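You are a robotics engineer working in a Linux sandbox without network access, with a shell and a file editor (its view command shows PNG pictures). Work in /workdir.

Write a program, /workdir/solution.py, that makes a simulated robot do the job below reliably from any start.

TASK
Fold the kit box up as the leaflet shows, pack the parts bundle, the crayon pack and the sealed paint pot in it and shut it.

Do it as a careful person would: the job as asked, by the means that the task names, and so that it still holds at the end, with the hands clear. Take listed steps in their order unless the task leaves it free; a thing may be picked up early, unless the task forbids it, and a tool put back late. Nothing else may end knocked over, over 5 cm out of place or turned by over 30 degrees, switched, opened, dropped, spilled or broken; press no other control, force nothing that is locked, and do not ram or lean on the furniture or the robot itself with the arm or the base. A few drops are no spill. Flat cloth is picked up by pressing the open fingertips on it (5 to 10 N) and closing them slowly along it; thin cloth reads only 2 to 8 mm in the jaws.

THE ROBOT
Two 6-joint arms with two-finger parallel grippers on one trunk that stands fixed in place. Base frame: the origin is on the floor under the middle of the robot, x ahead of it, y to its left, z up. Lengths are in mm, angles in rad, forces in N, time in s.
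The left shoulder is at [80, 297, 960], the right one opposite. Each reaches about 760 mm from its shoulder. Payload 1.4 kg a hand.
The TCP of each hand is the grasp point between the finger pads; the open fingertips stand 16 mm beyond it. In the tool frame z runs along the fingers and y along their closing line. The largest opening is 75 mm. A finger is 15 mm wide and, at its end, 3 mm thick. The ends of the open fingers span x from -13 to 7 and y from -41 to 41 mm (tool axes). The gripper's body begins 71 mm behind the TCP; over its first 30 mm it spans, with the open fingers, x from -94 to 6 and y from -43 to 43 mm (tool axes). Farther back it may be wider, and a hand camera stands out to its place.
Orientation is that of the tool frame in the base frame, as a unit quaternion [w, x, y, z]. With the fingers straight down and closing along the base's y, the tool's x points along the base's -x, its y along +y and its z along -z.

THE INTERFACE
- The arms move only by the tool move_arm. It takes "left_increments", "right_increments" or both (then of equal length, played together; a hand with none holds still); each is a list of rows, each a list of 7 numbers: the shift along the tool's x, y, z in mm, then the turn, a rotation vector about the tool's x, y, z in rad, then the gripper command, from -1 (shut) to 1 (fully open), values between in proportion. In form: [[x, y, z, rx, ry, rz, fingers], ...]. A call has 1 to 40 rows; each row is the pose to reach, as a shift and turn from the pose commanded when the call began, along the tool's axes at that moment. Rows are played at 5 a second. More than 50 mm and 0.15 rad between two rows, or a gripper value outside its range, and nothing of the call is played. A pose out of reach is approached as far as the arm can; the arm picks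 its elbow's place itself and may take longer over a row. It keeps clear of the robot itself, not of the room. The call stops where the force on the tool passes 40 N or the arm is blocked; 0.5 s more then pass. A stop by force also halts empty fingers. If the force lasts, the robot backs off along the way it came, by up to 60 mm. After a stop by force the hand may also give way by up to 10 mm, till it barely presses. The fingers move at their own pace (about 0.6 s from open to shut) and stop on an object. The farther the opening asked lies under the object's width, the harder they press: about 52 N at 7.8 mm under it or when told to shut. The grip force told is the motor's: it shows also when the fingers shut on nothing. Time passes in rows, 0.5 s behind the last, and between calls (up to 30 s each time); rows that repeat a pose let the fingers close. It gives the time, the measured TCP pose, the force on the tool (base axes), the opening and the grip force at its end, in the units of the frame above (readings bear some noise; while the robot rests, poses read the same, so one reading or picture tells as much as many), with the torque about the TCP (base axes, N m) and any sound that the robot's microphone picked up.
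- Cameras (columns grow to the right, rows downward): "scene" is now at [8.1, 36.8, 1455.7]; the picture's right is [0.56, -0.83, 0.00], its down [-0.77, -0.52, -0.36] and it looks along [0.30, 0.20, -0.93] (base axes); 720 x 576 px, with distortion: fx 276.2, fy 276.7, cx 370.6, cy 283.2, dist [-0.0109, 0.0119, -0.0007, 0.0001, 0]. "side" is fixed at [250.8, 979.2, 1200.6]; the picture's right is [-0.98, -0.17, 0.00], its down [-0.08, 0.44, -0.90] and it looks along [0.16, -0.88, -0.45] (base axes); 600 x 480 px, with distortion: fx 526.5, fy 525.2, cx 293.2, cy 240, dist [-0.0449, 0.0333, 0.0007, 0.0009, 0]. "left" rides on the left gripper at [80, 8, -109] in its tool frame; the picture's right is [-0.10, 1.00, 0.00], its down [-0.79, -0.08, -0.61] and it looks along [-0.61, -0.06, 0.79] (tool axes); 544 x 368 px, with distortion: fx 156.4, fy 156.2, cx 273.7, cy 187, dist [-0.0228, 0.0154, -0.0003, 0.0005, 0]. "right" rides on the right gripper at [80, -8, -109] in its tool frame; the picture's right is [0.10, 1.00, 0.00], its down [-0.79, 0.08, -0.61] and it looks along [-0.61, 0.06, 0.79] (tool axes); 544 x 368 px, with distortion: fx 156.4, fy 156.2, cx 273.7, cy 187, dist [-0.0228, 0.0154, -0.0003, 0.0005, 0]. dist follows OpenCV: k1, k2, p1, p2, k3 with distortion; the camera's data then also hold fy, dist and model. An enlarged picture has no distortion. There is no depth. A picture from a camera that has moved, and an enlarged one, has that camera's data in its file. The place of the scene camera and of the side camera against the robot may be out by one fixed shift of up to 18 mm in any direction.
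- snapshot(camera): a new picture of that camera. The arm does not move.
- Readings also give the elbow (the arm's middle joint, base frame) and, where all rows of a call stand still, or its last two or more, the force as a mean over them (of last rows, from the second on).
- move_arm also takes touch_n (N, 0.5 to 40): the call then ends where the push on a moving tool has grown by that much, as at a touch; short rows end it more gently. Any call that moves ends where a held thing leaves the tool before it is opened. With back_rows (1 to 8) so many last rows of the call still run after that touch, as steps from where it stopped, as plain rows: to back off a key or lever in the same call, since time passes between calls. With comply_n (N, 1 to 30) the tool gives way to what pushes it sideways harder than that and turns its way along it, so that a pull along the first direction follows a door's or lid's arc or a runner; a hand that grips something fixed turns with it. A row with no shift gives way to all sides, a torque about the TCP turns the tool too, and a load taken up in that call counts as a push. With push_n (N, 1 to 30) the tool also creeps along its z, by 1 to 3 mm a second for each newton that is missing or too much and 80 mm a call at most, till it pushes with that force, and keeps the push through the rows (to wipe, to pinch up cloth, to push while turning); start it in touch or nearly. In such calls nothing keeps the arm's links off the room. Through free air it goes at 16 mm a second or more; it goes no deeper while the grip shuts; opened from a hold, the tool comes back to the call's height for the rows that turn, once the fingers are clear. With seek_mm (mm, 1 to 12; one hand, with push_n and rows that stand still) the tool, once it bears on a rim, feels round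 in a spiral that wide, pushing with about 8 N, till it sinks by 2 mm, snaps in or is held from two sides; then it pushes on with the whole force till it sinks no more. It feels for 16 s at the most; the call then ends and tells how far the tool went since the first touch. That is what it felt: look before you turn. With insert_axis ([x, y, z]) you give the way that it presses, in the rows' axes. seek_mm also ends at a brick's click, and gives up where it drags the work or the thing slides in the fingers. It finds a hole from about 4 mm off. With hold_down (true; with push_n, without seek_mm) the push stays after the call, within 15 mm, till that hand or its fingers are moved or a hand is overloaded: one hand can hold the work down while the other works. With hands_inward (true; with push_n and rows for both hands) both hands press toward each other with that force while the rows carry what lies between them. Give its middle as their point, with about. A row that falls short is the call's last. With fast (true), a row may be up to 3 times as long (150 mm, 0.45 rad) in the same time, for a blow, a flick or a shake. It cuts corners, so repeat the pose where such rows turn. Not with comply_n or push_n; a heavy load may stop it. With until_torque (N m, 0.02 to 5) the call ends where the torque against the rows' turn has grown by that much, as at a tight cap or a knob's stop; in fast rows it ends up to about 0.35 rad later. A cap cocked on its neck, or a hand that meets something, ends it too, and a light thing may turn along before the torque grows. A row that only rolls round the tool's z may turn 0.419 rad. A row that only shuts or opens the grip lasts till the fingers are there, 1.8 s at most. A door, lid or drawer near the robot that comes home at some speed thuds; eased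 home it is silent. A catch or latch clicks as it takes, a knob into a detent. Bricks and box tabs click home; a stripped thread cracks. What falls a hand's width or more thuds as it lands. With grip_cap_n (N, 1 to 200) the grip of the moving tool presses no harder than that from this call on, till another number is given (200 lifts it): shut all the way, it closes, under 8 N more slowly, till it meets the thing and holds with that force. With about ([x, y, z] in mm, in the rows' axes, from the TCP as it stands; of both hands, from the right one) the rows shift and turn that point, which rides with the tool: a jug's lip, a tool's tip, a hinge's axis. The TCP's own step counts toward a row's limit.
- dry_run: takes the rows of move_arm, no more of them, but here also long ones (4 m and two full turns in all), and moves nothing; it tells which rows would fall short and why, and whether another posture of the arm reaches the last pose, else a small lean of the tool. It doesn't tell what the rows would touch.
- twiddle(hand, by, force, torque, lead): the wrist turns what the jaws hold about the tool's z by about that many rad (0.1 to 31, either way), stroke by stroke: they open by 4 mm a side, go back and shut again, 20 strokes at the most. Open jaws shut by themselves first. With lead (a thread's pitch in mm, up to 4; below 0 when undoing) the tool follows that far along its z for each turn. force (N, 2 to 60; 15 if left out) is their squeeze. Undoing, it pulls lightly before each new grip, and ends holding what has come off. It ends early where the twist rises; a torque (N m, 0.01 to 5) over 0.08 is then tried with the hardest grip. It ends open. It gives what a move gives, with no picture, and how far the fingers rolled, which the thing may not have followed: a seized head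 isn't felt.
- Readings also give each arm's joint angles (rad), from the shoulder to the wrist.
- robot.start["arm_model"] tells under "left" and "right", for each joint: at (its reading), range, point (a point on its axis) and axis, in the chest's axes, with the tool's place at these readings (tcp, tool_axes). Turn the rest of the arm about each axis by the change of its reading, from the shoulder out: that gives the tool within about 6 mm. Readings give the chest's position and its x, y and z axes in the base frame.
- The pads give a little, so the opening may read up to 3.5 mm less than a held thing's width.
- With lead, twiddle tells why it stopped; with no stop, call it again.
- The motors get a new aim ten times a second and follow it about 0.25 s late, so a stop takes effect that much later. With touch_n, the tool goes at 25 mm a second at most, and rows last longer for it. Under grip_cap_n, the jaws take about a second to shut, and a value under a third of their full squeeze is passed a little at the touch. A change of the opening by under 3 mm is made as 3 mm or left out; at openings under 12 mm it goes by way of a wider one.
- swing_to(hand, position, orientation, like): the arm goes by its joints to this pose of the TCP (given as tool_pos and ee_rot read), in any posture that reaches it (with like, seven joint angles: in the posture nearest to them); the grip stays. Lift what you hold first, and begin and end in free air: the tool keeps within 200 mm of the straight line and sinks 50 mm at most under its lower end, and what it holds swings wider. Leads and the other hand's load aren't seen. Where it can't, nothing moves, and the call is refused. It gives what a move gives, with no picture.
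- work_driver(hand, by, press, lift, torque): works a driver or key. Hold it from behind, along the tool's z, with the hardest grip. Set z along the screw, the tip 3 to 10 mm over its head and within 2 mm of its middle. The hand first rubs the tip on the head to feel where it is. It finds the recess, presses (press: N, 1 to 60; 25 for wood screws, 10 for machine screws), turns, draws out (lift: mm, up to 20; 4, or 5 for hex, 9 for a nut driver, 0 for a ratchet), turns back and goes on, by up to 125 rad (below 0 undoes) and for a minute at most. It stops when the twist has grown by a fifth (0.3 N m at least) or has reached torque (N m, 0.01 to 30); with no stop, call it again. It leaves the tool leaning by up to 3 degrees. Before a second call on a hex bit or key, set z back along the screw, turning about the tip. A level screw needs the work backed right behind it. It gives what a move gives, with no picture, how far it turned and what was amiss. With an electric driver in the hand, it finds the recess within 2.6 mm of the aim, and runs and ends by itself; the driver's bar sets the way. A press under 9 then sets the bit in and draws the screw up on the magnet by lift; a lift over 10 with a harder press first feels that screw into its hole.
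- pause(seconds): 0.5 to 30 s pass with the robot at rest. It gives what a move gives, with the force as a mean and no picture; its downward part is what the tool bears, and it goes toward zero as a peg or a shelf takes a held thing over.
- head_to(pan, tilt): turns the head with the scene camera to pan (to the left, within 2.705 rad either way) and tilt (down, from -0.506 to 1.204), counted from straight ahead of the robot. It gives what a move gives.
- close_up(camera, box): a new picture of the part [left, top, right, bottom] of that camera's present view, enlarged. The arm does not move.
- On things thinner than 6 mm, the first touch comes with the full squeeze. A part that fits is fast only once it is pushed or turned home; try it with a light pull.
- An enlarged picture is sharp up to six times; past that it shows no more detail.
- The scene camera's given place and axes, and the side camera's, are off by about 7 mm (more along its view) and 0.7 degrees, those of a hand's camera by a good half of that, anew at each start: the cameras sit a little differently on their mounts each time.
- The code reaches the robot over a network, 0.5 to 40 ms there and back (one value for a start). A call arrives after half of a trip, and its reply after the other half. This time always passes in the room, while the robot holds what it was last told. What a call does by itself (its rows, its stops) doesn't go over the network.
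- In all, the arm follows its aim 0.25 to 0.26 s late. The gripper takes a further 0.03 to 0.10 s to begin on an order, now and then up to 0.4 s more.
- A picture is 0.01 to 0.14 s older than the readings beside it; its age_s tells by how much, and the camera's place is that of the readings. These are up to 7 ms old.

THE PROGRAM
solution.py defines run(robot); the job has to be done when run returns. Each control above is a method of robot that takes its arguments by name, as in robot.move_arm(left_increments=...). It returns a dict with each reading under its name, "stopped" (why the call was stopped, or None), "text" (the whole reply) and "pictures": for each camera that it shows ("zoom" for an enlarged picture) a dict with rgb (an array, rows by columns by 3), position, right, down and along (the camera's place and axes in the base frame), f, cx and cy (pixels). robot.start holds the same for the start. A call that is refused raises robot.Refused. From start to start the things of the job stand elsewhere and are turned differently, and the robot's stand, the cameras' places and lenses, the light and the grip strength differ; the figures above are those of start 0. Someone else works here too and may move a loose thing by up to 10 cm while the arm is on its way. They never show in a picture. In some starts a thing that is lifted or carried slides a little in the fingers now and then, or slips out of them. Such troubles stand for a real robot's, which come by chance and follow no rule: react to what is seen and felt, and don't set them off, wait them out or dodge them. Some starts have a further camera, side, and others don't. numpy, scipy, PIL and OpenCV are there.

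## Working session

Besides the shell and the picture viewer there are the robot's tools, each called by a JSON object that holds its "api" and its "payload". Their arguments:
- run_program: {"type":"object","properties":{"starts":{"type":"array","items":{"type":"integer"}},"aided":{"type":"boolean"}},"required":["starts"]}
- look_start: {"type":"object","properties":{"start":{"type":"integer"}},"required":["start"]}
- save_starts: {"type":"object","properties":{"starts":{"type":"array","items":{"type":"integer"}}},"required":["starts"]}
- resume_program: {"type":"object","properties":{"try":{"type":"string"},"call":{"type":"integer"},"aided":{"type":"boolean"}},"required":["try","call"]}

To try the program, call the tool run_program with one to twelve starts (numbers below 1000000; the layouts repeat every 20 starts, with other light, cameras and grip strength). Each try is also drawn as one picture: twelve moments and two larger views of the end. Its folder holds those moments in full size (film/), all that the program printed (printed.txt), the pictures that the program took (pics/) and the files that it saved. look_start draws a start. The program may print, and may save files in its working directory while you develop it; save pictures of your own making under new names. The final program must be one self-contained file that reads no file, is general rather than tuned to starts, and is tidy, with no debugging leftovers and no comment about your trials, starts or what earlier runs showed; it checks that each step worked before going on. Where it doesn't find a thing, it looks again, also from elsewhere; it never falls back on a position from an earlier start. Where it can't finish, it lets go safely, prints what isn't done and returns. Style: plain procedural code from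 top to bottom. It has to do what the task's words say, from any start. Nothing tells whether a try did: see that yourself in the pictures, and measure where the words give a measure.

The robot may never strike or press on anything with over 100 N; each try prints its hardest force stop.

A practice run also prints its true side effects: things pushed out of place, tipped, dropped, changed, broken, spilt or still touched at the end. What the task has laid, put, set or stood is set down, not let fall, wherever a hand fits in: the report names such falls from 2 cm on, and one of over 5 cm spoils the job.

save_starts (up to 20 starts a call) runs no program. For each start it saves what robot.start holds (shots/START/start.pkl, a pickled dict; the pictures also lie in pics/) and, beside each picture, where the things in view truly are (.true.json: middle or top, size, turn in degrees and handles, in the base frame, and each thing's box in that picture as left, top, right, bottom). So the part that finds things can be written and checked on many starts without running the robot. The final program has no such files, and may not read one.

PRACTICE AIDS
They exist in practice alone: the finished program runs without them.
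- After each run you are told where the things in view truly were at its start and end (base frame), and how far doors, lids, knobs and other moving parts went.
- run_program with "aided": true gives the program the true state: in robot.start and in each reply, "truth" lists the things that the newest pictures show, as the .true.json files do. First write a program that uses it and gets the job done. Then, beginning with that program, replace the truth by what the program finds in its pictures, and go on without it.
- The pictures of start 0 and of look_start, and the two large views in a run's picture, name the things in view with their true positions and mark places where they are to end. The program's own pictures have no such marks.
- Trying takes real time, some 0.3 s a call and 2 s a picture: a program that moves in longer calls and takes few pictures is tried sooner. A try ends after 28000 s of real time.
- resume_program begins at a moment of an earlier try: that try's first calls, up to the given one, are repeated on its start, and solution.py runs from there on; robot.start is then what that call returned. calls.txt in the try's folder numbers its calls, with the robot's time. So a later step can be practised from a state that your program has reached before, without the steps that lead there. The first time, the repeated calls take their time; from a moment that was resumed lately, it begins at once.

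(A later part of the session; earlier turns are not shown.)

```bash
cd /workdir; wc -l core.py see.py dev.py job.py pack.py; cat core.py
```

```text
  321 core.py
  409 see.py
   60 dev.py
  575 job.py
  208 pack.py
 1573 total
import re

import numpy as np
import cv2
from scipy.ndimage import map_coordinates
from scipy.optimize import least_squares, minimize
from scipy.spatial.transform import Rotation

HANDS = ("left", "right")
X, Y, Z = np.eye(3)

# The arm: lengths in mm, joint limits, and how its soft joints behave.
SIGN = {"left": -1, "right": 1}
BASE = {"left": np.array([60.0, 300, 960]), "right": np.array([60.0, -300, 960])}
LOW = np.array([-2.583, -1.536, 0.035, -1.536, 0.035, -2.059])
HIGH = np.array([3.019, 2.059, 3.054, 1.536, 3.107, 2.059])
UPPER, FORE, BEND, WRIST, TCP_X, TCP_Z = 264.0, 252.25, 0.2402, 74.0, 44.1, 166.4
STIFF = np.array([80.0, 80, 80, 10, 10, 10])
TIP = np.array([0.0, 0, 16])
PARKED, DRAWN_IN = {"left": -1.3, "right": -0.5}, (0, 1.7, 1.3, 1.57, 0)
# Balls (middle in the tool's frame, radius) that hold a hand, and the front edge (x, z) of the shelf that bears the arms.
HAND_BALLS = np.array([(-44, 0, -95, 48), (-44, 0, -166, 45), (80, 8, -109, 20), (0, 0, 0, 25)])
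SHELF = (160, 862)
TABLE = 740.0

S = {}


class Stuck(Exception):
    """A step could not be done."""


def unit(v):
    return np.asarray(v, float) / np.linalg.norm(v)


def rot(v):
    return Rotation.from_rotvec(v).as_matrix()


def rotvec(R):
    return Rotation.from_matrix(R).as_rotvec()


def heading(deg):
    return np.array([np.cos(np.radians(deg)), np.sin(np.radians(deg)), 0])


def axes(camera, lean=0.0, toward=0.0):
    """Tool axes: fingers down, camera on the side `camera`, the hand leaning toward `toward` (degrees)."""
    x = heading(camera)
    return rot(np.radians(lean) * heading(toward + 90)) @ np.column_stack([x, np.cross(-Z, x), -Z])


def chain(hand, q):
    """TCP, tool axes, and a point and the axis of each joint."""
    s = SIGN[hand]
    out = heading(np.degrees(s * q[0]))
    side = np.cross(Z, out)
    pitch = q[1] + q[2] + q[3]
    upper, fore, wrist, x0 = (np.sin(a) * out + np.cos(a) * Z
                              for a in (q[1], q[1] + q[2] - BEND, pitch, pitch + np.pi / 2))
    points = BASE[hand] + np.cumsum([0 * Z, 20 * out, UPPER * upper, FORE * fore, WRIST * wrist, 0 * Z], axis=0)
    z = np.sin(q[4]) * wrist + s * np.cos(q[4]) * side
    x = np.cos(q[5]) * x0 + s * np.sin(q[5]) * np.cross(z, x0)
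    R = np.column_stack([x, np.cross(z, x), z])
    return points[4] + TCP_X * x + TCP_Z * z, R, points, np.array([s * Z, side, side, side, s * x0, s * z])


def solve(hand, p, R):
    """Joint angles for a pose or an array of poses, and the room left to the nearest limit (below 0: out of reach)."""
    s, dot = SIGN[hand], lambda a, b: (a * b).sum(axis=-1)
    x, z = R[..., 0], R[..., 2]
    w = p - TCP_X * x - TCP_Z * z - BASE[hand]
    swing = np.arctan2(w[..., 1], w[..., 0])
    out = np.stack([np.cos(swing), np.sin(swing), 0 * swing], axis=-1)
    pitch = np.arctan2(dot(z, out), z[..., 2]) % (2 * np.pi)
    yaw = np.arcsin(np.clip(np.cross(out, z)[..., 2], -1, 1))
    x0 = np.cos(pitch)[..., None] * out - np.sin(pitch)[..., None] * Z
    roll = np.arctan2(dot(x, np.cross(z, x0)), dot(x, x0))
    a, b = dot(w, out) - 20 - WRIST * np.sin(pitch), w[..., 2] - WRIST * np.cos(pitch)
    span = np.hypot(a, b)
    elbow = np.arccos(np.clip((span ** 2 - UPPER ** 2 - FORE ** 2) / (2 * UPPER * FORE), -1, 0.98))
    shoulder = np.arctan2(a, b) - np.arctan2(FORE * np.sin(elbow), UPPER + FORE * np.cos(elbow))
    q = np.stack([s * swing, shoulder, elbow + BEND, pitch - shoulder - elbow - BEND, np.pi / 2 - s * yaw, s * roll], axis=-1)
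    motor = q - S["offset"][hand]
    return q, np.minimum(np.minimum(motor - LOW, HIGH - motor).min(axis=-1), (UPPER + FORE - 8 - span) / 100)


def drag(q):
    """How far each joint trails its aim, and how far it sags."""
    out = np.clip(q[1], 0, 0.95)
    return (np.radians([0.26, 0.55 + 0.65 * out, 0.55, 0.65, 0.46, 0.4]),
            np.radians([0, 0.45 * out ** 2, 0.13, 0, 0, 0]))


def read_joints(hand):
    return np.delete(S["reply"][hand + "_joint angles"], 2)


def true_joints(hand):
    return read_joints(hand) + S["offset"][hand]


def to_base(p, R):
    RB, tB = S["box"]
    return tB + RB @ p, RB @ R


def to_box(p, R):
    RB, tB = S["box"]
    return RB.T @ (p - tB), RB.T @ R


def where(hand, point=TIP):
    """Where a point of the tool is, in the box's frame."""
    p, R = to_box(*chain(hand, true_joints(hand))[:2])
    return p + R @ point


def anchor(hand):
    """Give the arm an absolute aim at the place where it is, so that later steps are known exactly."""
    q = np.clip(read_joints(hand), LOW + 0.02, HIGH - 0.02)
    p, R = chain(hand, q)[:2]
    S["reply"] = S["robot"].swing_to(hand=hand, position=p.tolist(),
                                     orientation=np.roll(Rotation.from_matrix(R).as_quat(), 1).tolist())
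    S["aim"][hand] = q
    S["goal"][hand] = q + S["offset"][hand]
    S["load"][hand] = np.zeros(6)
    S["lead"][hand] = np.zeros(6)


def bridged(hand, rows):
    """The rows, with more put in between where a step would be too long."""
    last, result = S["aim"][hand], []
    for aim, opening in rows:
        (p0, R0), (p1, R1) = chain(hand, last)[:2], chain(hand, aim)[:2]
        parts = int(max(np.linalg.norm(p1 - p0) / 42, np.linalg.norm(rotvec(R0.T @ R1)) / 0.135)) + 1
        result += [(last + (aim - last) * k / parts, opening) for k in range(1, parts + 1)]
        last = aim
    return result


def send(aims, **options):
    """Play lists of (motor angles, opening), one list for each hand that moves."""
    S["let go"] = False
    while any(aims.values()):
        aims = {hand: bridged(hand, rows) for hand, rows in aims.items() if rows}
        count, call = min(40, max(map(len, aims.values()))), {}
        for hand, rows in aims.items():
            rows = (rows + rows[-1:] * count)[:count]
            p0, R0 = chain(hand, S["aim"][hand])[:2]
            call[hand + "_increments"] = []
            for q, opening in rows:
                p, R = chain(hand, q)[:2]
                call[hand + "_increments"].append([*(R0.T @ (p - p0)).tolist(), *rotvec(R0.T @ R).tolist(),
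                                                   float(np.clip(opening / 37.5 - 1, -1, 1))])
            S["aim"][hand], S["opening"][hand] = rows[-1]
        reply = S["reply"] = S["robot"].move_arm(**call, **options)
        S["clicks"] += reply["text"].count("click")
        if "heard" in reply["text"]: print("   SOUND", [l for l in reply["text"].split("\n") if "heard" in l])  #dev
        stopped, short = reply["stopped"], [hand for hand in aims if hand + " hand out of reach" in reply["text"]]
        if stopped or short:
            print("   !", stopped and stopped[:75], [l[55:330] for l in reply["text"].split("\n") if "out of reach" in l])  #dev
            meant = {key: dict(S[key]) for key in ("goal", "load", "lead")}
            for hand in (aims if stopped else short):
                anchor(hand)
            if short or "left the tool" not in stopped:
                raise Stuck(stopped or "out of reach")
            S.update(meant, **{"let go": True})
            count = min([count] + [int(row) for row in re.findall(r"row (\d+)", stopped)])
            aims = {hand: rows + rows[-1:] for hand, rows in aims.items()}
        aims = {hand: rows[count:] for hand, rows in aims.items()}


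def motor_rows(hand, goals):
    """Motor aims for (true angles, torques, opening): each joint is led by its drag and by its load."""
    rows = []
    for q, load, opening in goals:
        band, sag = drag(q)
        S["lead"][hand] = np.clip(S["lead"][hand] + 6 * (q - S["goal"][hand]), -band, band)
        S["goal"][hand], S["load"][hand] = q, load
        aim = np.clip(q - S["offset"][hand] + S["lead"][hand] - sag + load / STIFF, LOW + 0.01, HIGH - 0.01)
        aim[2] = max(aim[2], BEND + 0.15)
        rows.append((aim, opening))
    return rows


def pose_joints(hand, p, R, point=TIP):
    return solve(hand, *to_base(np.asarray(p, float) - R @ point, R))


def step(p, R=None, opening=None, point=TIP, push=(0, 0, 0), pace=25.0, wait=0):
    """One leg of a path: that point of the tool goes straight to p (box frame), pushing with `push` N."""
    return dict(p=np.asarray(p, float), R=R, opening=opening, point=np.asarray(point, float),
                push=np.asarray(push, float), pace=pace, wait=wait)


def levers(hand, q, point):
    """The torque (N m) at each joint for a push of 1 N along each of the box's axes, at that point of the tool."""
    tcp, R, points, spins = chain(hand, q)
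    return np.cross(spins, tcp + R @ point - points) @ S["box"][0] / 1000


def path_goals(hand, legs):
    goals = []
    q, load0, opening0 = S["goal"][hand], S["load"][hand], S["opening"][hand]
    for leg in legs:
        p0, R0 = to_box(*chain(hand, q)[:2])
        p0 = p0 + R0 @ leg["point"]
        R1 = R0 if leg["R"] is None else leg["R"]
        opening = opening0 if leg["opening"] is None else leg["opening"]
        q1, room = pose_joints(hand, leg["p"], R1, leg["point"])
        if room < -0.03:
            print("   !", leg["p"].round(), q1.round(2), S["box"][1])  #dev
            raise Stuck(f"the {hand} hand can't reach its work")
        load = levers(hand, q1, leg["point"]) @ leg["push"] * S["firmness"]
        (tcp, R), bent = chain(hand, q1)[:2], chain(hand, q1 + load / STIFF)
        load /= max(1, np.linalg.norm(bent[0] - tcp) / 122, np.linalg.norm(rotvec(R.T @ bent[1])) / 0.39)
        turn = rotvec(R0.T @ R1)
        span = max(np.linalg.norm(leg["p"] - p0), 200 * np.linalg.norm(turn), 100 * np.abs((load - load0) / STIFF).max())
        count = max(1, int(np.ceil(span / leg["pace"])))
        for k in range(1, count + 1):
            s = k / count
            q = pose_joints(hand, p0 + (leg["p"] - p0) * s, R0 @ rot(turn * s), leg["point"])[0]
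            goals.append((q, load0 + (load - load0) * s, opening))
        goals += goals[-1:] * leg["wait"]
        load0, opening0 = load, opening
    return goals


def follow(hand, *legs, **options):
    return send({hand: motor_rows(hand, path_goals(hand, legs))}, **options)


def move(hand, p, R=None, opening=None, point=TIP, push=(0, 0, 0), pace=25.0, wait=0, **options):
    return follow(hand, step(p, R, opening, point, push, pace, wait), **options)


def swing(hand, *postures, opening=None):
    """Go through these true joint angles, joint by joint."""
    q0, goals = S["goal"][hand], []
    for q in postures:
        count = int(np.abs((q - q0) * [1.6, 1.4, 1.2, 1, 1, 1]).max() / 0.12) + 1
        goals += [(q, np.zeros(6), S["opening"][hand] if opening is None else opening) for q in np.linspace(q0, q, count + 1)[1:]]
        q0 = q
    send({hand: motor_rows(hand, goals)})


def settle(hand, within=0.8):
    """In free air: lead each joint on until the tool is where it was sent."""
    for _ in range(3):
        miss = S["goal"][hand] - true_joints(hand)
        (p0, R0), (p1, R1) = chain(hand, S["goal"][hand])[:2], chain(hand, true_joints(hand))[:2]
        if np.linalg.norm(p1 - p0) < within and np.linalg.norm(rotvec(R0.T @ R1)) < within / 120:
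            break
        band, sag = drag(S["goal"][hand])
        lag = S["aim"][hand] + sag - read_joints(hand)
        lead = np.where(miss * lag > 0, np.maximum(np.abs(lag), 0.8 * band), 0.9 * band) * np.sign(miss)
        lead = np.where(np.abs(miss) < 0.0013, 0.5 * lag, lead)
        S["lead"][hand] = np.clip(lead, -1.6 * band, 1.6 * band)
        aim = np.clip(S["goal"][hand] - S["offset"][hand] + S["lead"][hand] - sag, LOW + 0.01, HIGH - 0.01)
        send({hand: [(aim, S["opening"][hand])] * 2})


def width(hand):
    return S["reply"][hand + "_width"]


def aimed(hand, **more):
    """The leg that keeps the hand where it was last sent."""
    p, R = to_box(*chain(hand, S["goal"][hand])[:2])
    return step(p + R @ TIP, R, **more)


def backed(leg, by, **more):
    """That leg, drawn back along the fingers."""
    return dict(leg, p=leg["p"] - by * leg["R"][:, 2], **more)


def toward_shoulder(hand, p):
    """Heading (degrees) and distance from a point of the box's frame to the arm's base."""
    d = to_box(BASE[hand], np.eye(3))[0] - p
    return np.degrees(np.arctan2(d[1], d[0])), np.hypot(d[0], d[1])


def eased(hand, leg, z):
    """The joints for a leg at height z, leaned and drawn toward the shoulder as far as it takes to get there."""
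    back, p = toward_shoulder(hand, leg["p"])[0], np.array([*leg["p"][:2], z])
    ways = [pose_joints(hand, p + max(0, k - 9) * 12 * heading(back),
                        rot(np.radians(4 * min(k, 9)) * heading(back + 90)) @ leg["R"], leg["point"]) for k in range(24)]
    return max(ways, key=lambda way: min(way[1], 0.04))[0]


def lift(hand, height=75):
    leg = aimed(hand)
    swing(hand, *[eased(hand, leg, min(z, height)) for z in np.arange(leg["p"][2] + 40, height + 30, 40)])


def travel(hand, leg, height=75):
    """Up, over at that height, and down to that leg."""
    lift(hand, height)
    anchor(hand)
    q = eased(hand, leg, max(leg["p"][2], height))
    swing(hand, *[np.array([q[0], *DRAWN_IN])] * int(abs(q[0] - S["goal"][hand][0]) > 0.9), q, opening=leg["opening"])
    follow(hand, dict(leg, push=np.zeros(3), pace=25.0, wait=1))


def park(hand):
    if np.abs(S["goal"][hand] - [PARKED[hand], *DRAWN_IN]).max() > 0.15:
        lift(hand)
        anchor(hand)
        swing(hand, np.array([S["goal"][hand][0], *DRAWN_IN]), np.array([PARKED[hand], *DRAWN_IN]))


def wake(robot):
    S.update(robot=robot, reply=robot.start, aim={}, goal={}, load={}, lead={}, eye={}, angle={}, clicks=0, holds=False, firmness=1.0,
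             offset={hand: np.zeros(6) for hand in HANDS}, opening={hand: 75.0 for hand in HANDS},
             box=(np.eye(3), np.array([0, 0, TABLE])))
    for hand in HANDS:
        anchor(hand)
```

```bash
cd /workdir; cat job.py
```

```text
from dev import *

# Places (x, y, heading) to which the box may be carried.
PLACES = np.stack(np.meshgrid(np.arange(320, 490, 10), np.arange(0, 270, 10), np.arange(20, 56, 4)), axis=-1).reshape(-1, 3)
NOSE = (6, 3.3, 16)
CREASE_PUSH = (0, 0, -25)
OVERBEND = {"left": 152, "right": 144}


def best(hand, options):
    """The first of these options that leaves the arm enough room, else the one that leaves most."""
    return list(options)[np.minimum(margins(hand, options, place()[None])[:, 0], 0.15).argmax()]


def best_place(stages, grips, lid=()):
    """Where the box leaves most room for these stages, keeps clear of all else and has these corners of the lid before
    the robot's shelf, and the grip that takes it there. None where it is better left."""
    places = np.vstack([place(), PLACES])
    RB, tB = frames(places)
    spots = lambda points: tB[:, None] + np.array(points) @ RB.swapaxes(1, 2)
    room = np.min([margins(*stage, places).max(axis=0) for stage in stages], axis=0)
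    for corner in lid:
        room = np.minimum(room, (spots([(*corner, 0)])[:, 0, 0] - SHELF[0]) / 100)
    outline = np.concatenate([(points + np.roll(points, 1, axis=0) * k) / (1 + k) for points in corners(S["angle"]) for k in (0, 1)])
    clear = (lookup("clear", spots(outline)) + 0.6 * outline[:, 2]).min(axis=1) - 4
    borne = lookup("table", spots([(u, v, 0) for u in (-94, 94) for v in (-81, 118)])).min(axis=1) + 25
    held = margins(*grips, places)
    held = np.minimum(held, held[:, :1])
    score = np.min([room, held.max(axis=0) + 0.08, clear / 100, borne / 100, np.full(len(room), 0.25)], axis=0)
    k = (score - np.linalg.norm((places - places[0]) * [1, 1, 3], axis=1) / 4000).argmax()
    print("  place", places[0].round(), "%.2f ->" % room[0], places[k].round(), (100 * np.array([room[k], held.max(axis=0)[k], clear[k] / 100, borne[k] / 100])).round())  #dev
    if room[0] < 0.1 and score[k] > room[0] + 0.04:
        return places[k], grips[1][list(grips[1])[held[:, k].argmax()]][0]


def carry(hand, target):
    """Slide the box, which this hand holds, to another place."""
    leg = aimed(hand, pace=14, wait=2)
    S["box"] = tuple(part[0] for part in frames(target[None]))
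    follow(hand, leg)
    settle(hand, 2); say(hand, "carried")


def pinch(hand, leg, thick=CARD):
    """From before it, take the card between the fingertips."""
    follow(hand, backed(leg, 6, opening=44, pace=15), dict(leg, opening=26, pace=5), dict(leg, opening=0, wait=3), grip_cap_n=200); say(hand, "pinch")
    if not thick - 2 < width(hand) < thick + 3:
        raise Stuck("the fingers did not get hold of the card")


def let_go(hand, opening=34, back=45):
    leg = aimed(hand, opening=opening)
    follow(hand, dict(leg, wait=2), backed(leg, back)); say(hand, "off")


def take_wall(hand, leg, thick=CARD, back=42):
    travel(hand, backed(leg, back, opening=44), 62)
    look(hand)
    pinch(hand, leg, thick)


def facing(lean, aside):
    """The right hand's axes at the front wall: closing across it, leaning out by `lean` and to the left by `aside`."""
    return rot(np.radians(lean) * X) @ axes(180, aside, 180)


def at_front(*poses):
    """The right hand's options for these poses (u, v, z, lean) at the front wall."""
    return "right", {aside: [step(p, facing(lean, aside), 0, (6, 0, 16)) for *p, lean in poses] for aside in range(10, 41, 6)}


def front_grips():
    return at_front((-10, -79, 22, 0), (-10, -79, 62, 0))


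def hold_front(grip=None):
    """The right hand holds the box by its front wall."""
    if not S["holds"]:
        take_wall("right", grip or front_grips()[1][best(*front_grips())][0], 8.4)
        S["holds"] = True


def free_front():
    if S["holds"]:
        let_go("right")
        S["holds"] = False


def arrange(*stages):
    """Where these stages would leave the arms too little room, carry the box by a wall to a better place."""
    lid_up = S["angle"].get("back wall", 0) > 20
    sides = [(u, lean) for u, which in zip((-94, 94), HANDS) for lean in (0, 15, 30) if S["angle"].get(which + " side", 0) > 60]
    grips = front_grips() if lid_up else ("left", {(u, lean): [step([u, 0, z], axes(90, lean, 90)) for z in (20, 60)] for u, lean in sides})
    found = sides and best_place(stages, grips, [(-119, 240)] if lid_up else [])
    if found and lid_up:
        free_front()
        hold_front(found[1])
        carry("right", found[0])
    elif found:
        take_wall("left", found[1])
        carry("left", found[0])
        let_go("left")


def inner_tip(side, width):
    return (0, side * (width / 2 + 1.6), 16)


def outer_pad(side, width):
    return (0, -side * width / 2, 16)


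def raised(leg, by, **more):
    return dict(leg, p=leg["p"] + by * Z, push=np.zeros(3), **more)


def pin(leg):
    """Set one of the left fingertips down on the card, then press."""
    follow("left", raised(leg, 5, pace=12))
    settle("left")
    follow("left", raised(leg, -2, pace=3), dict(leg, pace=4)); say("left", "pin", leg["point"])


def side_hinge(which):
    """The middle of a side's hinge, and the heading from there into the box."""
    return (np.array([-94, 0, CARD]), 0) if which == "left" else (np.array([94, 0, CARD]), 180)


def by_rim(hinge, inward, side, angle, radius=19, push=0, **more):
    """The left hand's leg that holds a side at this angle, with the fingertips that far from its hinge."""
    along = np.sin(np.radians(angle)) * Z - np.cos(np.radians(angle)) * heading(inward)
    return step(hinge - CARD / 2 * Z + radius * along, axes(inward + 90 * side, max(angle - 90, -4), inward), 0,
                push=(0, 0, -push), **more)


def side_stage(which):
    hinge, inward = side_hinge(which)
    return "left", {side: [step(hinge - 44 * heading(inward), axes(inward + 90 * side, -6, inward), 44, outer_pad(side, 44), CREASE_PUSH)]
                    + [by_rim(hinge, inward, side, *pose) for pose in ((76, 58), (90,), (120,), (OVERBEND[which],))] for side in (1, -1)}


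def crease(hinge, inward, side):
    """With one fingertip on the card beside a side's hinge, the other lifts the edge beyond it. Tells whether it held."""
    R = lambda lean: axes(inward + 90 * side, lean, inward)
    tip = lambda w=None: inner_tip(side, width("left") if w is None else w)
    spot, span, down = hinge + 5 * heading(inward), SIDE + 1.8, CREASE_PUSH
    pin(step(spot, R(-3.3), span + 7, tip(span + 7), down))
    follow("left", *[step(spot, None, span + k, tip(span + max(k, 0)), down, wait=2 * (k == -9)) for k in (3.7, 0.4, -3, -9)],
           grip_cap_n=19); say("left", "squeezed", tip())
    for lean in (24, 36):
        move("left", spot, R(lean), span - 9, tip(), down, pace=12); say("left", f"crease {lean}", tip())
    held = width("left") > span - 7.7
    follow("left", step(spot, None, None, tip(), pace=10), step(spot + 16 * Z, None, None, tip(), pace=8)); say("left", "up", tip())
    return held


def scoop(hinge, inward, side):
    """Take a slightly raised side by its rim, and fold it up. Tells whether the fingers had it."""
    n, foot, R = heading(inward), hinge * [1, 1, 0], axes(inward + 90 * side, -6, inward)
    under = lambda out, z, w, **more: step(foot - (SIDE + out) * n + z * Z, R, w, outer_pad(side, w), **more)
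    rim = lambda angle, **more: by_rim(hinge, inward, side, angle, 25, **more)
    follow("left", under(3, 22, 44, pace=20), under(3, 6, 44, pace=10))
    settle("left")
    follow("left", under(1, 0, 44, pace=3, wait=1))
    follow("left", under(-4, 1, 26, pace=4, wait=2), under(-9, 7, 14, pace=4, wait=2), grip_cap_n=200)
    follow("left", step(foot - 10 * n + 18 * Z, R, 0, pace=7), rim(85, pace=7, wait=1)); say("left", "scooped")
    follow("left", rim(105), rim(120, wait=4)); say("left", "over")
    held = width("left") > 0.8
    follow("left", rim(100), rim(76))
    let_go("left", 44, 33)
    return held


def overbend(hinge, inward, side, most):
    """Take a standing side by its face and lay it far over, so that it springs back to upright."""
    rim = lambda angle, **more: by_rim(hinge, inward, side, angle, **more)
    pinch("left", rim(70))
    follow("left", rim(100), rim(120, push=2), rim(132, push=4, pace=15), rim(most, push=6, pace=15, wait=25)); say("left", "bent")
    held = width("left") > 0.8
    follow("left", rim(130), rim(110), rim(86))
    let_go("left", 40)
    if not held:
        raise Stuck("the side slipped out of the fingers")


def fold_side(which, later):
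    arrange(side_stage(which), *later)
    name, (hinge, inward), side = which + " side", side_hinge(which), best(*side_stage(which))
    travel("left", step(hinge + 55 * Z, axes(inward + 90 * side), 46, inner_tip(side, 46)))
    look("left")
    if S["angle"].get(name, 0) < 35:
        held = crease(hinge, inward, side)
        S["angle"][name] = 15 if held else 5
        if not held or not scoop(hinge, inward, side):
            raise Stuck(f"the {name} did not come up")
        S["angle"][name] = 58
        look("left")
    overbend(hinge, inward, side, OVERBEND[which])
    S["angle"][name] = 82


EAR_PATHS = {  # From the wall's corner, inward and outward: the pinned tip, the lean, and the other tip's way and tilt.
    "front": ((55, 12), 5, ((-21, 12, 0), (-14, 20, 0), (-7, 28, 0), (1, 33, 0), (9, 35, 0), (15, 35, 0), (21, 33, 0), (26, 29, 0),
                            (28, 24, 0), (27, 15, 0), (23, 6, 0), (19.5, -3, 0), (17, -11, 0))),
    "back": ((55, -3), 7, ((-16, 22, 20), (-7, 30, 26), (2, 35, 30), (10, 36, 30), (17, 34, 30), (24, 30, 30), (29, 23, 30),
                           (31, 14, 27), (29, 4, 20), (26, -6, 10), (22, -15, 3), (18, -22, 0), (15.5, -25, 0)))}


def ear_legs(which, end):
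    flip = np.array([1 if which == "left" else -1, 1 if end == "back" else -1])
    pivot, lean, path = EAR_PATHS[end]
    spot, legs = np.array([*(flip * (np.array([-94, 78.1]) + pivot)), CARD]), []
    for x, y, tilt in path:
        d = flip * np.subtract(pivot, (x, y))
        way, w = np.degrees(np.arctan2(d[1], d[0])), np.hypot(*d) / np.cos(np.radians(lean)) - 1.6
        legs.append(step(spot, axes(way + 90 * flip[0], lean, way) @ rot(-np.radians(tilt) * Y), w,
                         np.add(inner_tip(flip[0], w), [min(tilt, 6), 0, 0]), (0, 0, -16), pace=15))
    return legs


def ear_stage(which, end):
    legs = ear_legs(which, end)
    return "left", {0: legs[::3] + [raised(legs[0], 50), raised(legs[7], 50)]}


def fold_ear(which, end, later):
    """One fingertip holds the card down while the other goes round the ear's hinge."""
    arrange(ear_stage(which, end), *later)
    name, legs = f"{which} {end} ear", ear_legs(which, end)
    travel("left", raised(legs[0], 50))
    look("left")
    pin(legs[0])
    follow("left", *legs[1:], grip_cap_n=200); say("left", "swept", legs[-1]["point"])
    follow("left", dict(legs[-1], wait=25), *[dict(leg, pace=25) for leg in legs[11:6:-1]], raised(legs[7], 0), raised(legs[7], 50)); say("left", "off")
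    S["angle"][name] = 72 if end == "front" else 92
    if look("left", name, guesses=(25,)) < (55 if end == "front" else 80):
        raise Stuck(f"the {name} does not stay in")


def tipped(tilt, push=(0, 0, 0), pace=25.0, out=18):
    """The left hand's leg that tips the box, held by its right side, about the lid's hinge."""
    R, pivot, lean = rot(-np.radians(tilt) * X), np.array([0, 121.0, 0]), rot(np.radians(out) * Y)
    return step(pivot + R @ ([94, 54, 1] + lean @ (10 * Z) - pivot), R @ lean @ axes(90, 22, 90), 0, push=push, pace=pace)


def front_stages():
    return (("left", {0: [backed(tipped(0), 58), tipped(0), tipped(32), tipped(0, out=0)]}),
            at_front((-25, -150, 190, 10), (-25, -126, 110, 10), (-25, -94, 55, 5), (-25, -75, 10, 0)))


def guide(hand, legs, extra=0, within=3.5, tries=2, shift=lambda: 0):
    """Follow the legs against a load, pushing harder where the hand falls short. Gives that extra push."""
    for leg in legs:
        for _ in range(tries):
            follow(hand, dict(leg, p=leg["p"] + shift(), push=leg["push"] + extra))
            miss, arms = leg["p"] + shift() - where(hand, leg["point"]), levers(hand, S["goal"][hand], leg["point"])
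            extra = np.clip(extra + 0.8 * np.linalg.solve(arms.T / STIFF @ arms, miss / 1000), -9, 9); say(hand, f"guide {miss.round()} {extra.round()}", leg["point"])
            if np.linalg.norm(miss) < within:
                break
    return extra


def raise_front(aside):
    """The left hand tips the box and lowers it again past the right hand's fingers."""
    beside = lambda v, z, lean, **more: step([-25, v, z], facing(lean, aside), 0, NOSE, **more)
    follow("left", *[tipped(t) for t in (8, 16, 24, 32)]); say("left", "tipped")
    travel("right", beside(-150, 190, 10), 190)
    follow("right", beside(-140, 108, 10), beside(-126, 108, 10)); say("right", "beside", NOSE)
    pic((0, -40, 60), 150)
    path = np.array([(32, -126, 108, 10), (24, -120, 104, 10), (16, -115, 92, 10), (8, -106, 76, 8), (0, -94, 55, 5)])
    for rows in np.linspace(path[:-1], path[1:], 4, axis=1)[:, 1:]:
        legs = {"left": [tipped(t, (0, -2, 0), pace=99) for t in rows[:, 0]],
                "right": [beside(*row, push=(0, 2, 2), pace=99) for row in rows[:, 1:]]}
        send({hand: motor_rows(hand, path_goals(hand, legs[hand])) for hand in HANDS}); say("right", "lower", NOSE)
    follow("left", tipped(0, (0, -2, -8)))
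    follow("left", tipped(0, (0, -4, -12), out=-1)); say("left", "upright")
    pic((0, -40, 40), 130)


def roll_over(aside):
    """The right hand's inner finger rolls the wall's top over and down, the other follows outside the wall."""
    leg = lambda v, z, w, push, **more: step([-25, v, z], facing(0, aside), w, (6, w / 2 + 3.3, 16), push, pace=7, **more)
    arc = lambda a, force: leg(-82.5 + 30 * np.sin(np.radians(a)), 39 + 30 * np.cos(np.radians(a)), 40,
                               force * np.array([0, np.cos(np.radians(a + 15)), -np.sin(np.radians(a + 15))]))
    extra = guide("right", [arc(0, 3), arc(20, 6.5)])
    extra = guide("right", [arc(36, 8), arc(48, 9), leg(-61, 55, 40, (0, 6, -9))], extra, tries=3)
    extra = guide("right", [leg(-65, 47, 40, (0, 3, -14)), leg(-65, 39, 40, (0, 2, -18), wait=3)], extra, tries=3)
    pic((0, -80, 30), 110)
    guide("right", [leg(-56, 34, 38, (0, 1, -8)), leg(-55, 26, 34, (0, -1, -8)), leg(-57, 14, 28, (0, 0, -7)), leg(-59, 4, 24, (0, 0, -4))])
    pic((0, -80, 30), 110)


def click_home(aside):
    """Squeeze the double wall, then press on its top till the tabs click into their slots."""
    leg = lambda z, w, force=0, v=0, **more: step([-25, v - 79, z], facing(0, aside), w, (6, 0, 16), (0, 0, -force), **more)
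    for v in (1, -1.5, 3.5):
        follow("right", *[leg(3, w, 3, pace=4, wait=1) for w in (22, 18, 14, 10)], leg(3, 0, 3, wait=3), grip_cap_n=200); say("right", "squeezed", (6, 0, 16))
        if not 6 < width("right") < 11:
            raise Stuck("the front wall did not roll over")
        follow("left", tipped(0, (0, 0, -6), out=0))
        follow("right", leg(4, 0, 0, wait=2))
        shift_box(np.eye(3), (where("right", (6, 0, 16)) - [0, -79, 0]) * Y); say("right", "wall", (6, 0, 16))
        if not S["clicks"]:
            follow("right", leg(4, 24, wait=2), leg(52, 24))
            anchor("right")
            follow("right", leg(50, 0, 0, v, wait=2))
            settle("right")
            follow("right", leg(38, 0, 0, v, pace=3)); say("right", "on top", (6, 0, 16))
            for force in (9, 16, 22, 28):
                if not S["clicks"] and where("right", (6, 0, 16))[2] > 30:
                    follow("right", leg(39, 0, force, v, pace=5, wait=2)); say("right", f"press {force}", (6, 0, 16))
            follow("right", raised(aimed("right"), 0, pace=8), leg(55, 0), leg(55, 34, wait=2))
        if S["clicks"]:
            return
        follow("right", leg(4, 30, pace=8))
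    raise Stuck("the front wall's tabs did not click")


def fold_front():
    arrange(*front_stages())
    aside = best(*front_stages()[1])
    take_wall("left", tipped(0), back=58)
    raise_front(aside)
    keep("raised")
    roll_over(aside)
    keep("rolled")
    click_home(aside)
    let_go("right", 34, 15)
    park("right")
    let_go("left", 40, 58)
    S["angle"].update({"front wall": 90, "wall top": 82, "inner wall": 98, "left front ear": 90, "right front ear": 90,
                       "left side": 88, "right side": 88})


def by_wall(grip, tilt, push=0, turn=None, **more):
    """The left hand's leg that tips the tray, held by its right side, about the back wall's hinge."""
    (v, lean), (R, t) = grip, tray_pose(tilt)
    return step(R @ [94, v, 14] + t, axes(90, lean + (tilt if turn is None else turn), 90), 0, push=(0, 0, -push), **more)


def back_stage():
    return "left", {grip: [backed(by_wall(grip, 0), 42)] + [by_wall(grip, tilt) for tilt in (0, 45, 70, 93)]
                    for grip in ((-20, -10), (0, -10), (20, 0), (-20, -20), (0, -20), (20, -15), (40, -5), (40, -20))}


def raise_back():
    """The tray is stood on its back wall, which creases that hinge, and set down where the lid has room to rise."""
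    arrange(back_stage())
    grip = best(*back_stage())
    take_wall("left", by_wall(grip, 0))
    follow("left", *[by_wall(grip, tilt, push, pace=18) for tilt, push in ((15, 3), (30, 4), (45, 5), (60, 7), (78, 9), (93, 9))]); say("left", "tipped")
    follow("left", by_wall(grip, 93, 9, wait=25), by_wall(grip, 70, 3), by_wall(grip, 46)); say("left", "back")
    S["angle"].update({"back wall": 42, "lid": 8})
    down = [by_wall(grip, tilt, 2, turn=28 - grip[1], pace=12) for tilt in (34, 20, 8, 0)]
    found = best_place(push_stages(CREASING), ("left", {0: [by_wall(grip, 46), down[-1], backed(down[-1], 45)]}), [(-132, 260), (-85, 308)])
    if found:
        carry("left", found[0])
    follow("left", *down, grip_cap_n=6); say("left", "down")
    let_go("left", 40)
    if survey("back wall", "lid", guesses=(5,)) < 22:
        raise Stuck("the back wall does not stay up")


def survey(*free, guesses=()):
    """The left hand looks at the box and its raised lid."""
    travel("left", step([-30, 50, 225], axes(180, 10, 180), 50), 225)
    return look("left", *free, guesses=guesses)


def opened():
    """The angle at which back wall and lid together stand."""
    return S["angle"]["back wall"] + S["angle"]["lid"]


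def on_lid(total, radius):
    """A point of the lid's outside, when back wall and lid together stand at that angle."""
    wall = min(total - 10, 90)
    R, t = panel_pose("lid", {"back wall": wall, "lid": total - wall})
    return R @ [0, 118.5 + radius, 0] + t


# How far out the lid's top edge is, and the fingertip's way from upright on: the angle, its distance from the hinge, the lean.
CREASING = (183, ((112, 140, 0), (124, 105, 8), (136, 90, 16), (147, 90, 22)))
SHUTTING = (154.6, ((112, 110, 0), (120, 80, 8), (128, 60, 15), (140, 58, 20), (150, 58, 24), (158, 58, 26)))
LID_CREASED = {"back wall": 47, "lid": 26}


def push_legs(way):
    """The left hand pushes the lid over: by its top edge till it is past upright, then by a fingertip on its face."""
    (top, path), R = way, lambda lean: axes(180, lean, 90)
    legs = [step(on_lid(total, top), R(-8), 75, (0, -43.4, -4), pace=14) for total in np.linspace(opened(), 102, 5)]
    return ([dict(legs[0], p=legs[0]["p"] + 28 * Y)] + legs
            + [step(on_lid(total, radius), R(lean), 75, (0, -40.8, 16), (0, -1, -1), pace=10) for total, radius, lean in path])


def push_stages(way):
    return ("left", {0: push_legs(way)[::2]}), at_front((0, -100, 45, 25), (0, -87, 22, 25), (0, -62, 46, 9))


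def push_lid(way):
    """With the right hand's shut fingers before the front wall, so that the box can't slide, push the lid over."""
    arrange(*push_stages(way))
    free_front()
    R = facing(25, best(*push_stages(way)[1]))
    travel("right", step([0, -100, 45], R, 0, NOSE), 62)
    follow("right", step([0, -92, 22], R, 0, NOSE, pace=10), step([0, -84, 22], R, 0, NOSE, pace=5)); say("right", "stop", NOSE)
    legs = push_legs(way)
    travel("left", legs[0], way[0] + 50); say("left", "behind", legs[0]["point"])
    follow("left", *legs[1:]); say("left", f"pushed {legs[-1]['p']}", legs[-1]["point"])
    pic((0, 0, 70), 130)
    return legs


def crease_lid():
    legs = push_lid(CREASING)
    follow("left", dict(legs[-1], wait=20), *[dict(leg, pace=22) for leg in legs[-2:1:-1]]); say("left", "back")
    S["angle"].update(LID_CREASED)
    survey("lid", "back wall", guesses=(8, 45))
    if opened() < 55:
        raise Stuck("the lid does not stay up")


def on_panel(name, grip, angles, **more):
    """The leg that brings the fingertips to a grip (place and axes on the flat blank), with the hinges at these angles."""
    R, t = panel_pose(name, {**S["angle"], **angles})
    return step(R @ grip[0] + t, R @ grip[1], 0, **more)


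def wing_leg(which, slant, angle, lid=()):
    out = 1 if which == "right" else -1
    grip = [out * 114, 246, CARD / 2], rot(-out * np.radians(slant) * Z) @ np.column_stack([-out * X, -out * Z, -Y])
    return on_panel(which + " wing", grip, {which + " wing": angle, **dict(lid)})


def wing_stage(which, lid=()):
    return "left", {slant: [wing_leg(which, slant, angle, lid) for angle in (0, 55, 110, 166)]
                    + [backed(wing_leg(which, slant, angle, lid), 45) for angle in (0, 94)] for slant in (12, 6, 18, 0)}


def fold_wing(which):
    """The wing is pinched from the lid's top and rolled far over, so that it springs back to square."""
    name = which + " wing"
    arrange(wing_stage(which))
    hold_front()
    slant = best(*wing_stage(which))
    start = max(0, S["angle"].get(name, 0))
    travel("left", backed(wing_leg(which, slant, start), 45, opening=50), 225)
    look("left", "lid", "back wall")
    pinch("left", wing_leg(which, slant, start))
    pic((0, 100, 110), 130)
    follow("left", *[wing_leg(which, slant, angle) for angle in np.linspace(start, 166, 9)]); say("left", "rolled")
    follow("left", dict(wing_leg(which, slant, 166), wait=25), *[wing_leg(which, slant, angle) for angle in (145, 128, 110, 94)])
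    let_go("left", 22, 50)
    S["angle"][name] = 89


def flap_legs(slant, u):
    """The flap is folded while the lid is laid back, for the hand can't lean far enough forward."""
    grip = [u, 286, CARD / 2], rot(np.radians(slant) * Z) @ np.column_stack([-X, -Z, -Y])
    return [on_panel("flap", grip, {"flap": angle, "back wall": S["angle"]["back wall"] - part * (opened() - 30)})
            for angle, part in ((0, 0), (30, 0.3), (60, 0.6), (90, 0.9), (115, 1), (90, 0.9), (66, 0.6), (62, 0.35))]


def flap_stage():
    return "left", {way: legs[:5] + [backed(legs[0], 42), backed(legs[-1], 42)]
                    for way in ((0, 0), (15, 20), (30, 40), (45, 45)) for legs in [flap_legs(*way)]}


def fold_flap():
    arrange(flap_stage())
    hold_front()
    way = best(*flap_stage())
    travel("left", backed(flap_legs(*way)[0], 42, opening=50), 225)
    look("left", "lid", "back wall")
    legs = flap_legs(*way)
    pinch("left", legs[0])
    follow("left", *legs[1:4], dict(legs[4], wait=10)); say("left", f"most {way}")
    pic((0, 100, 110), 130)
    follow("left", *legs[5:])
    let_go("left", 30, 42)
    S["angle"].update({"flap": 60, "back wall": S["angle"]["back wall"] - 0.35 * (opened() - 30)})
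    if survey("flap", "lid", "back wall", "left wing", "right wing", guesses=(10,)) < 35:
        raise Stuck("the flap does not stay folded")


def over_hinge(total, push, **more):
    """The left hand's leg that has one fingertip on the lid and the other behind the back wall."""
    spot, lean = on_lid(total, 58), np.interp(total, [158, 180], [28, 24])
    w = (84 - spot[1]) / np.cos(np.radians(lean)) - 3.3
    return step(spot, axes(180, lean, 90), w, (0, -w / 2 - 3.3, 16), push, **more)


def shut():
    """The left hand brings the lid down, and a finger of the right hand tucks the flap in behind the front wall."""
    survey("lid", "back wall")
    push_lid(SHUTTING)
    keep("ajar")
    aside = best(*push_stages(SHUTTING)[1])
    front, rear = lambda: where("left", (0, -width("left") / 2 - 3.3, 16)), lambda: where("left", (0, width("left") / 2, 16))
    shift = lambda: (rear() - [0, 82.85, 0]) * Y
    leg = lambda v, z, push=0, lean=9: step([0, v, z], facing(lean, aside), 0, NOSE, (0, push, 0), pace=6)
    lower = guide("left", [over_hinge(158, (0, -1, -2), pace=5)], 0, 4, 3)
    follow("right", dict(leg(-104, 30, 0, 20), pace=25), leg(-104, 60))
    extra = guide("right", [leg(-86, 58, 1), leg(-74, 50, 3)], 0, 3, 1, shift)
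    for v in (-64, -60, -56):
        extra = guide("right", [leg(v, 47, 6)], extra, 3.5, 2, shift)
        pic((0, -30, 50), 110)
        guide("left", [over_hinge(176, (0, -4, -11), pace=3, wait=3)], lower, 3, 2)
        pic((0, -30, 50), 110)
        if front()[2] < 46:
            break
        guide("left", [over_hinge(160, (0, -1, -2), pace=3)], lower, 4, 2)
    follow("right", dict(leg(-100, 50), pace=25))
    guide("left", [over_hinge(182, (0, -2, -14), pace=3, wait=10)], lower, 3, 2)
    follow("left", dict(over_hinge(181, (0, 0, -4)), opening=75, point=np.array([0, -40.8, 16]), wait=2))
    move("left", where("left") + [0, 60, 90], pace=15); say("left", "off")
    park("right")
    S["angle"].update({"back wall": 88, "lid": 93, "flap": 85})
    survey("lid", "back wall", guesses=(45, 65))
    if opened() < 168:
        raise Stuck("the lid does not stay shut")


def back_off():
    """Both hands let go of what they touch and draw back."""
    for hand in HANDS:
        anchor(hand)
        leg = aimed(hand)
        if leg["p"][2] < 230 and not (S["holds"] and hand == "right"):
            swing(hand, S["goal"][hand], S["goal"][hand], opening=max(width(hand), 30))
            swing(hand, eased(hand, backed(leg, 45), backed(leg, 45)["p"][2]))


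def attempt(job, *details, tries=3):
    """Do one step, and try again where its check fails."""
    S["firmness"] = 1.0
    for again in range(tries)[::-1]:
        try:
            return job(*details)
        except (Stuck, S["robot"].Refused) as trouble:
            print("FAIL", job.__name__, details[:2] if job != fold_side else details[0], str(trouble)[:90]); keep(f"fail{S['robot'].n}")  #dev
            if not again or S.get("once"):
                raise
            S["firmness"] *= 0.88 if "force" in str(trouble) else 1
            back_off()


def fold_tray():
    later = [ear_stage("left", "front"), ear_stage("right", "front"), *front_stages()]
    attempt(fold_side, "right", [], tries=5)
    attempt(fold_side, "left", later, tries=5)
    keep("sides")
    attempt(fold_ear, "left", "front", later[1:])
    attempt(fold_ear, "right", "front", later[2:])
    keep("ears")
    attempt(fold_front, tries=1)
    keep("front")


def fold_back():
    attempt(fold_ear, "left", "back", [ear_stage("right", "back"), back_stage()])
    attempt(fold_ear, "right", "back", [back_stage()])
    keep("backears")
    attempt(raise_back)
    keep("up")


def fold_lid():
    attempt(crease_lid)
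    keep("creased")
    attempt(fold_wing, "right")
    attempt(fold_wing, "left")
    keep("wings")
    attempt(fold_flap)
    keep("flap")
```

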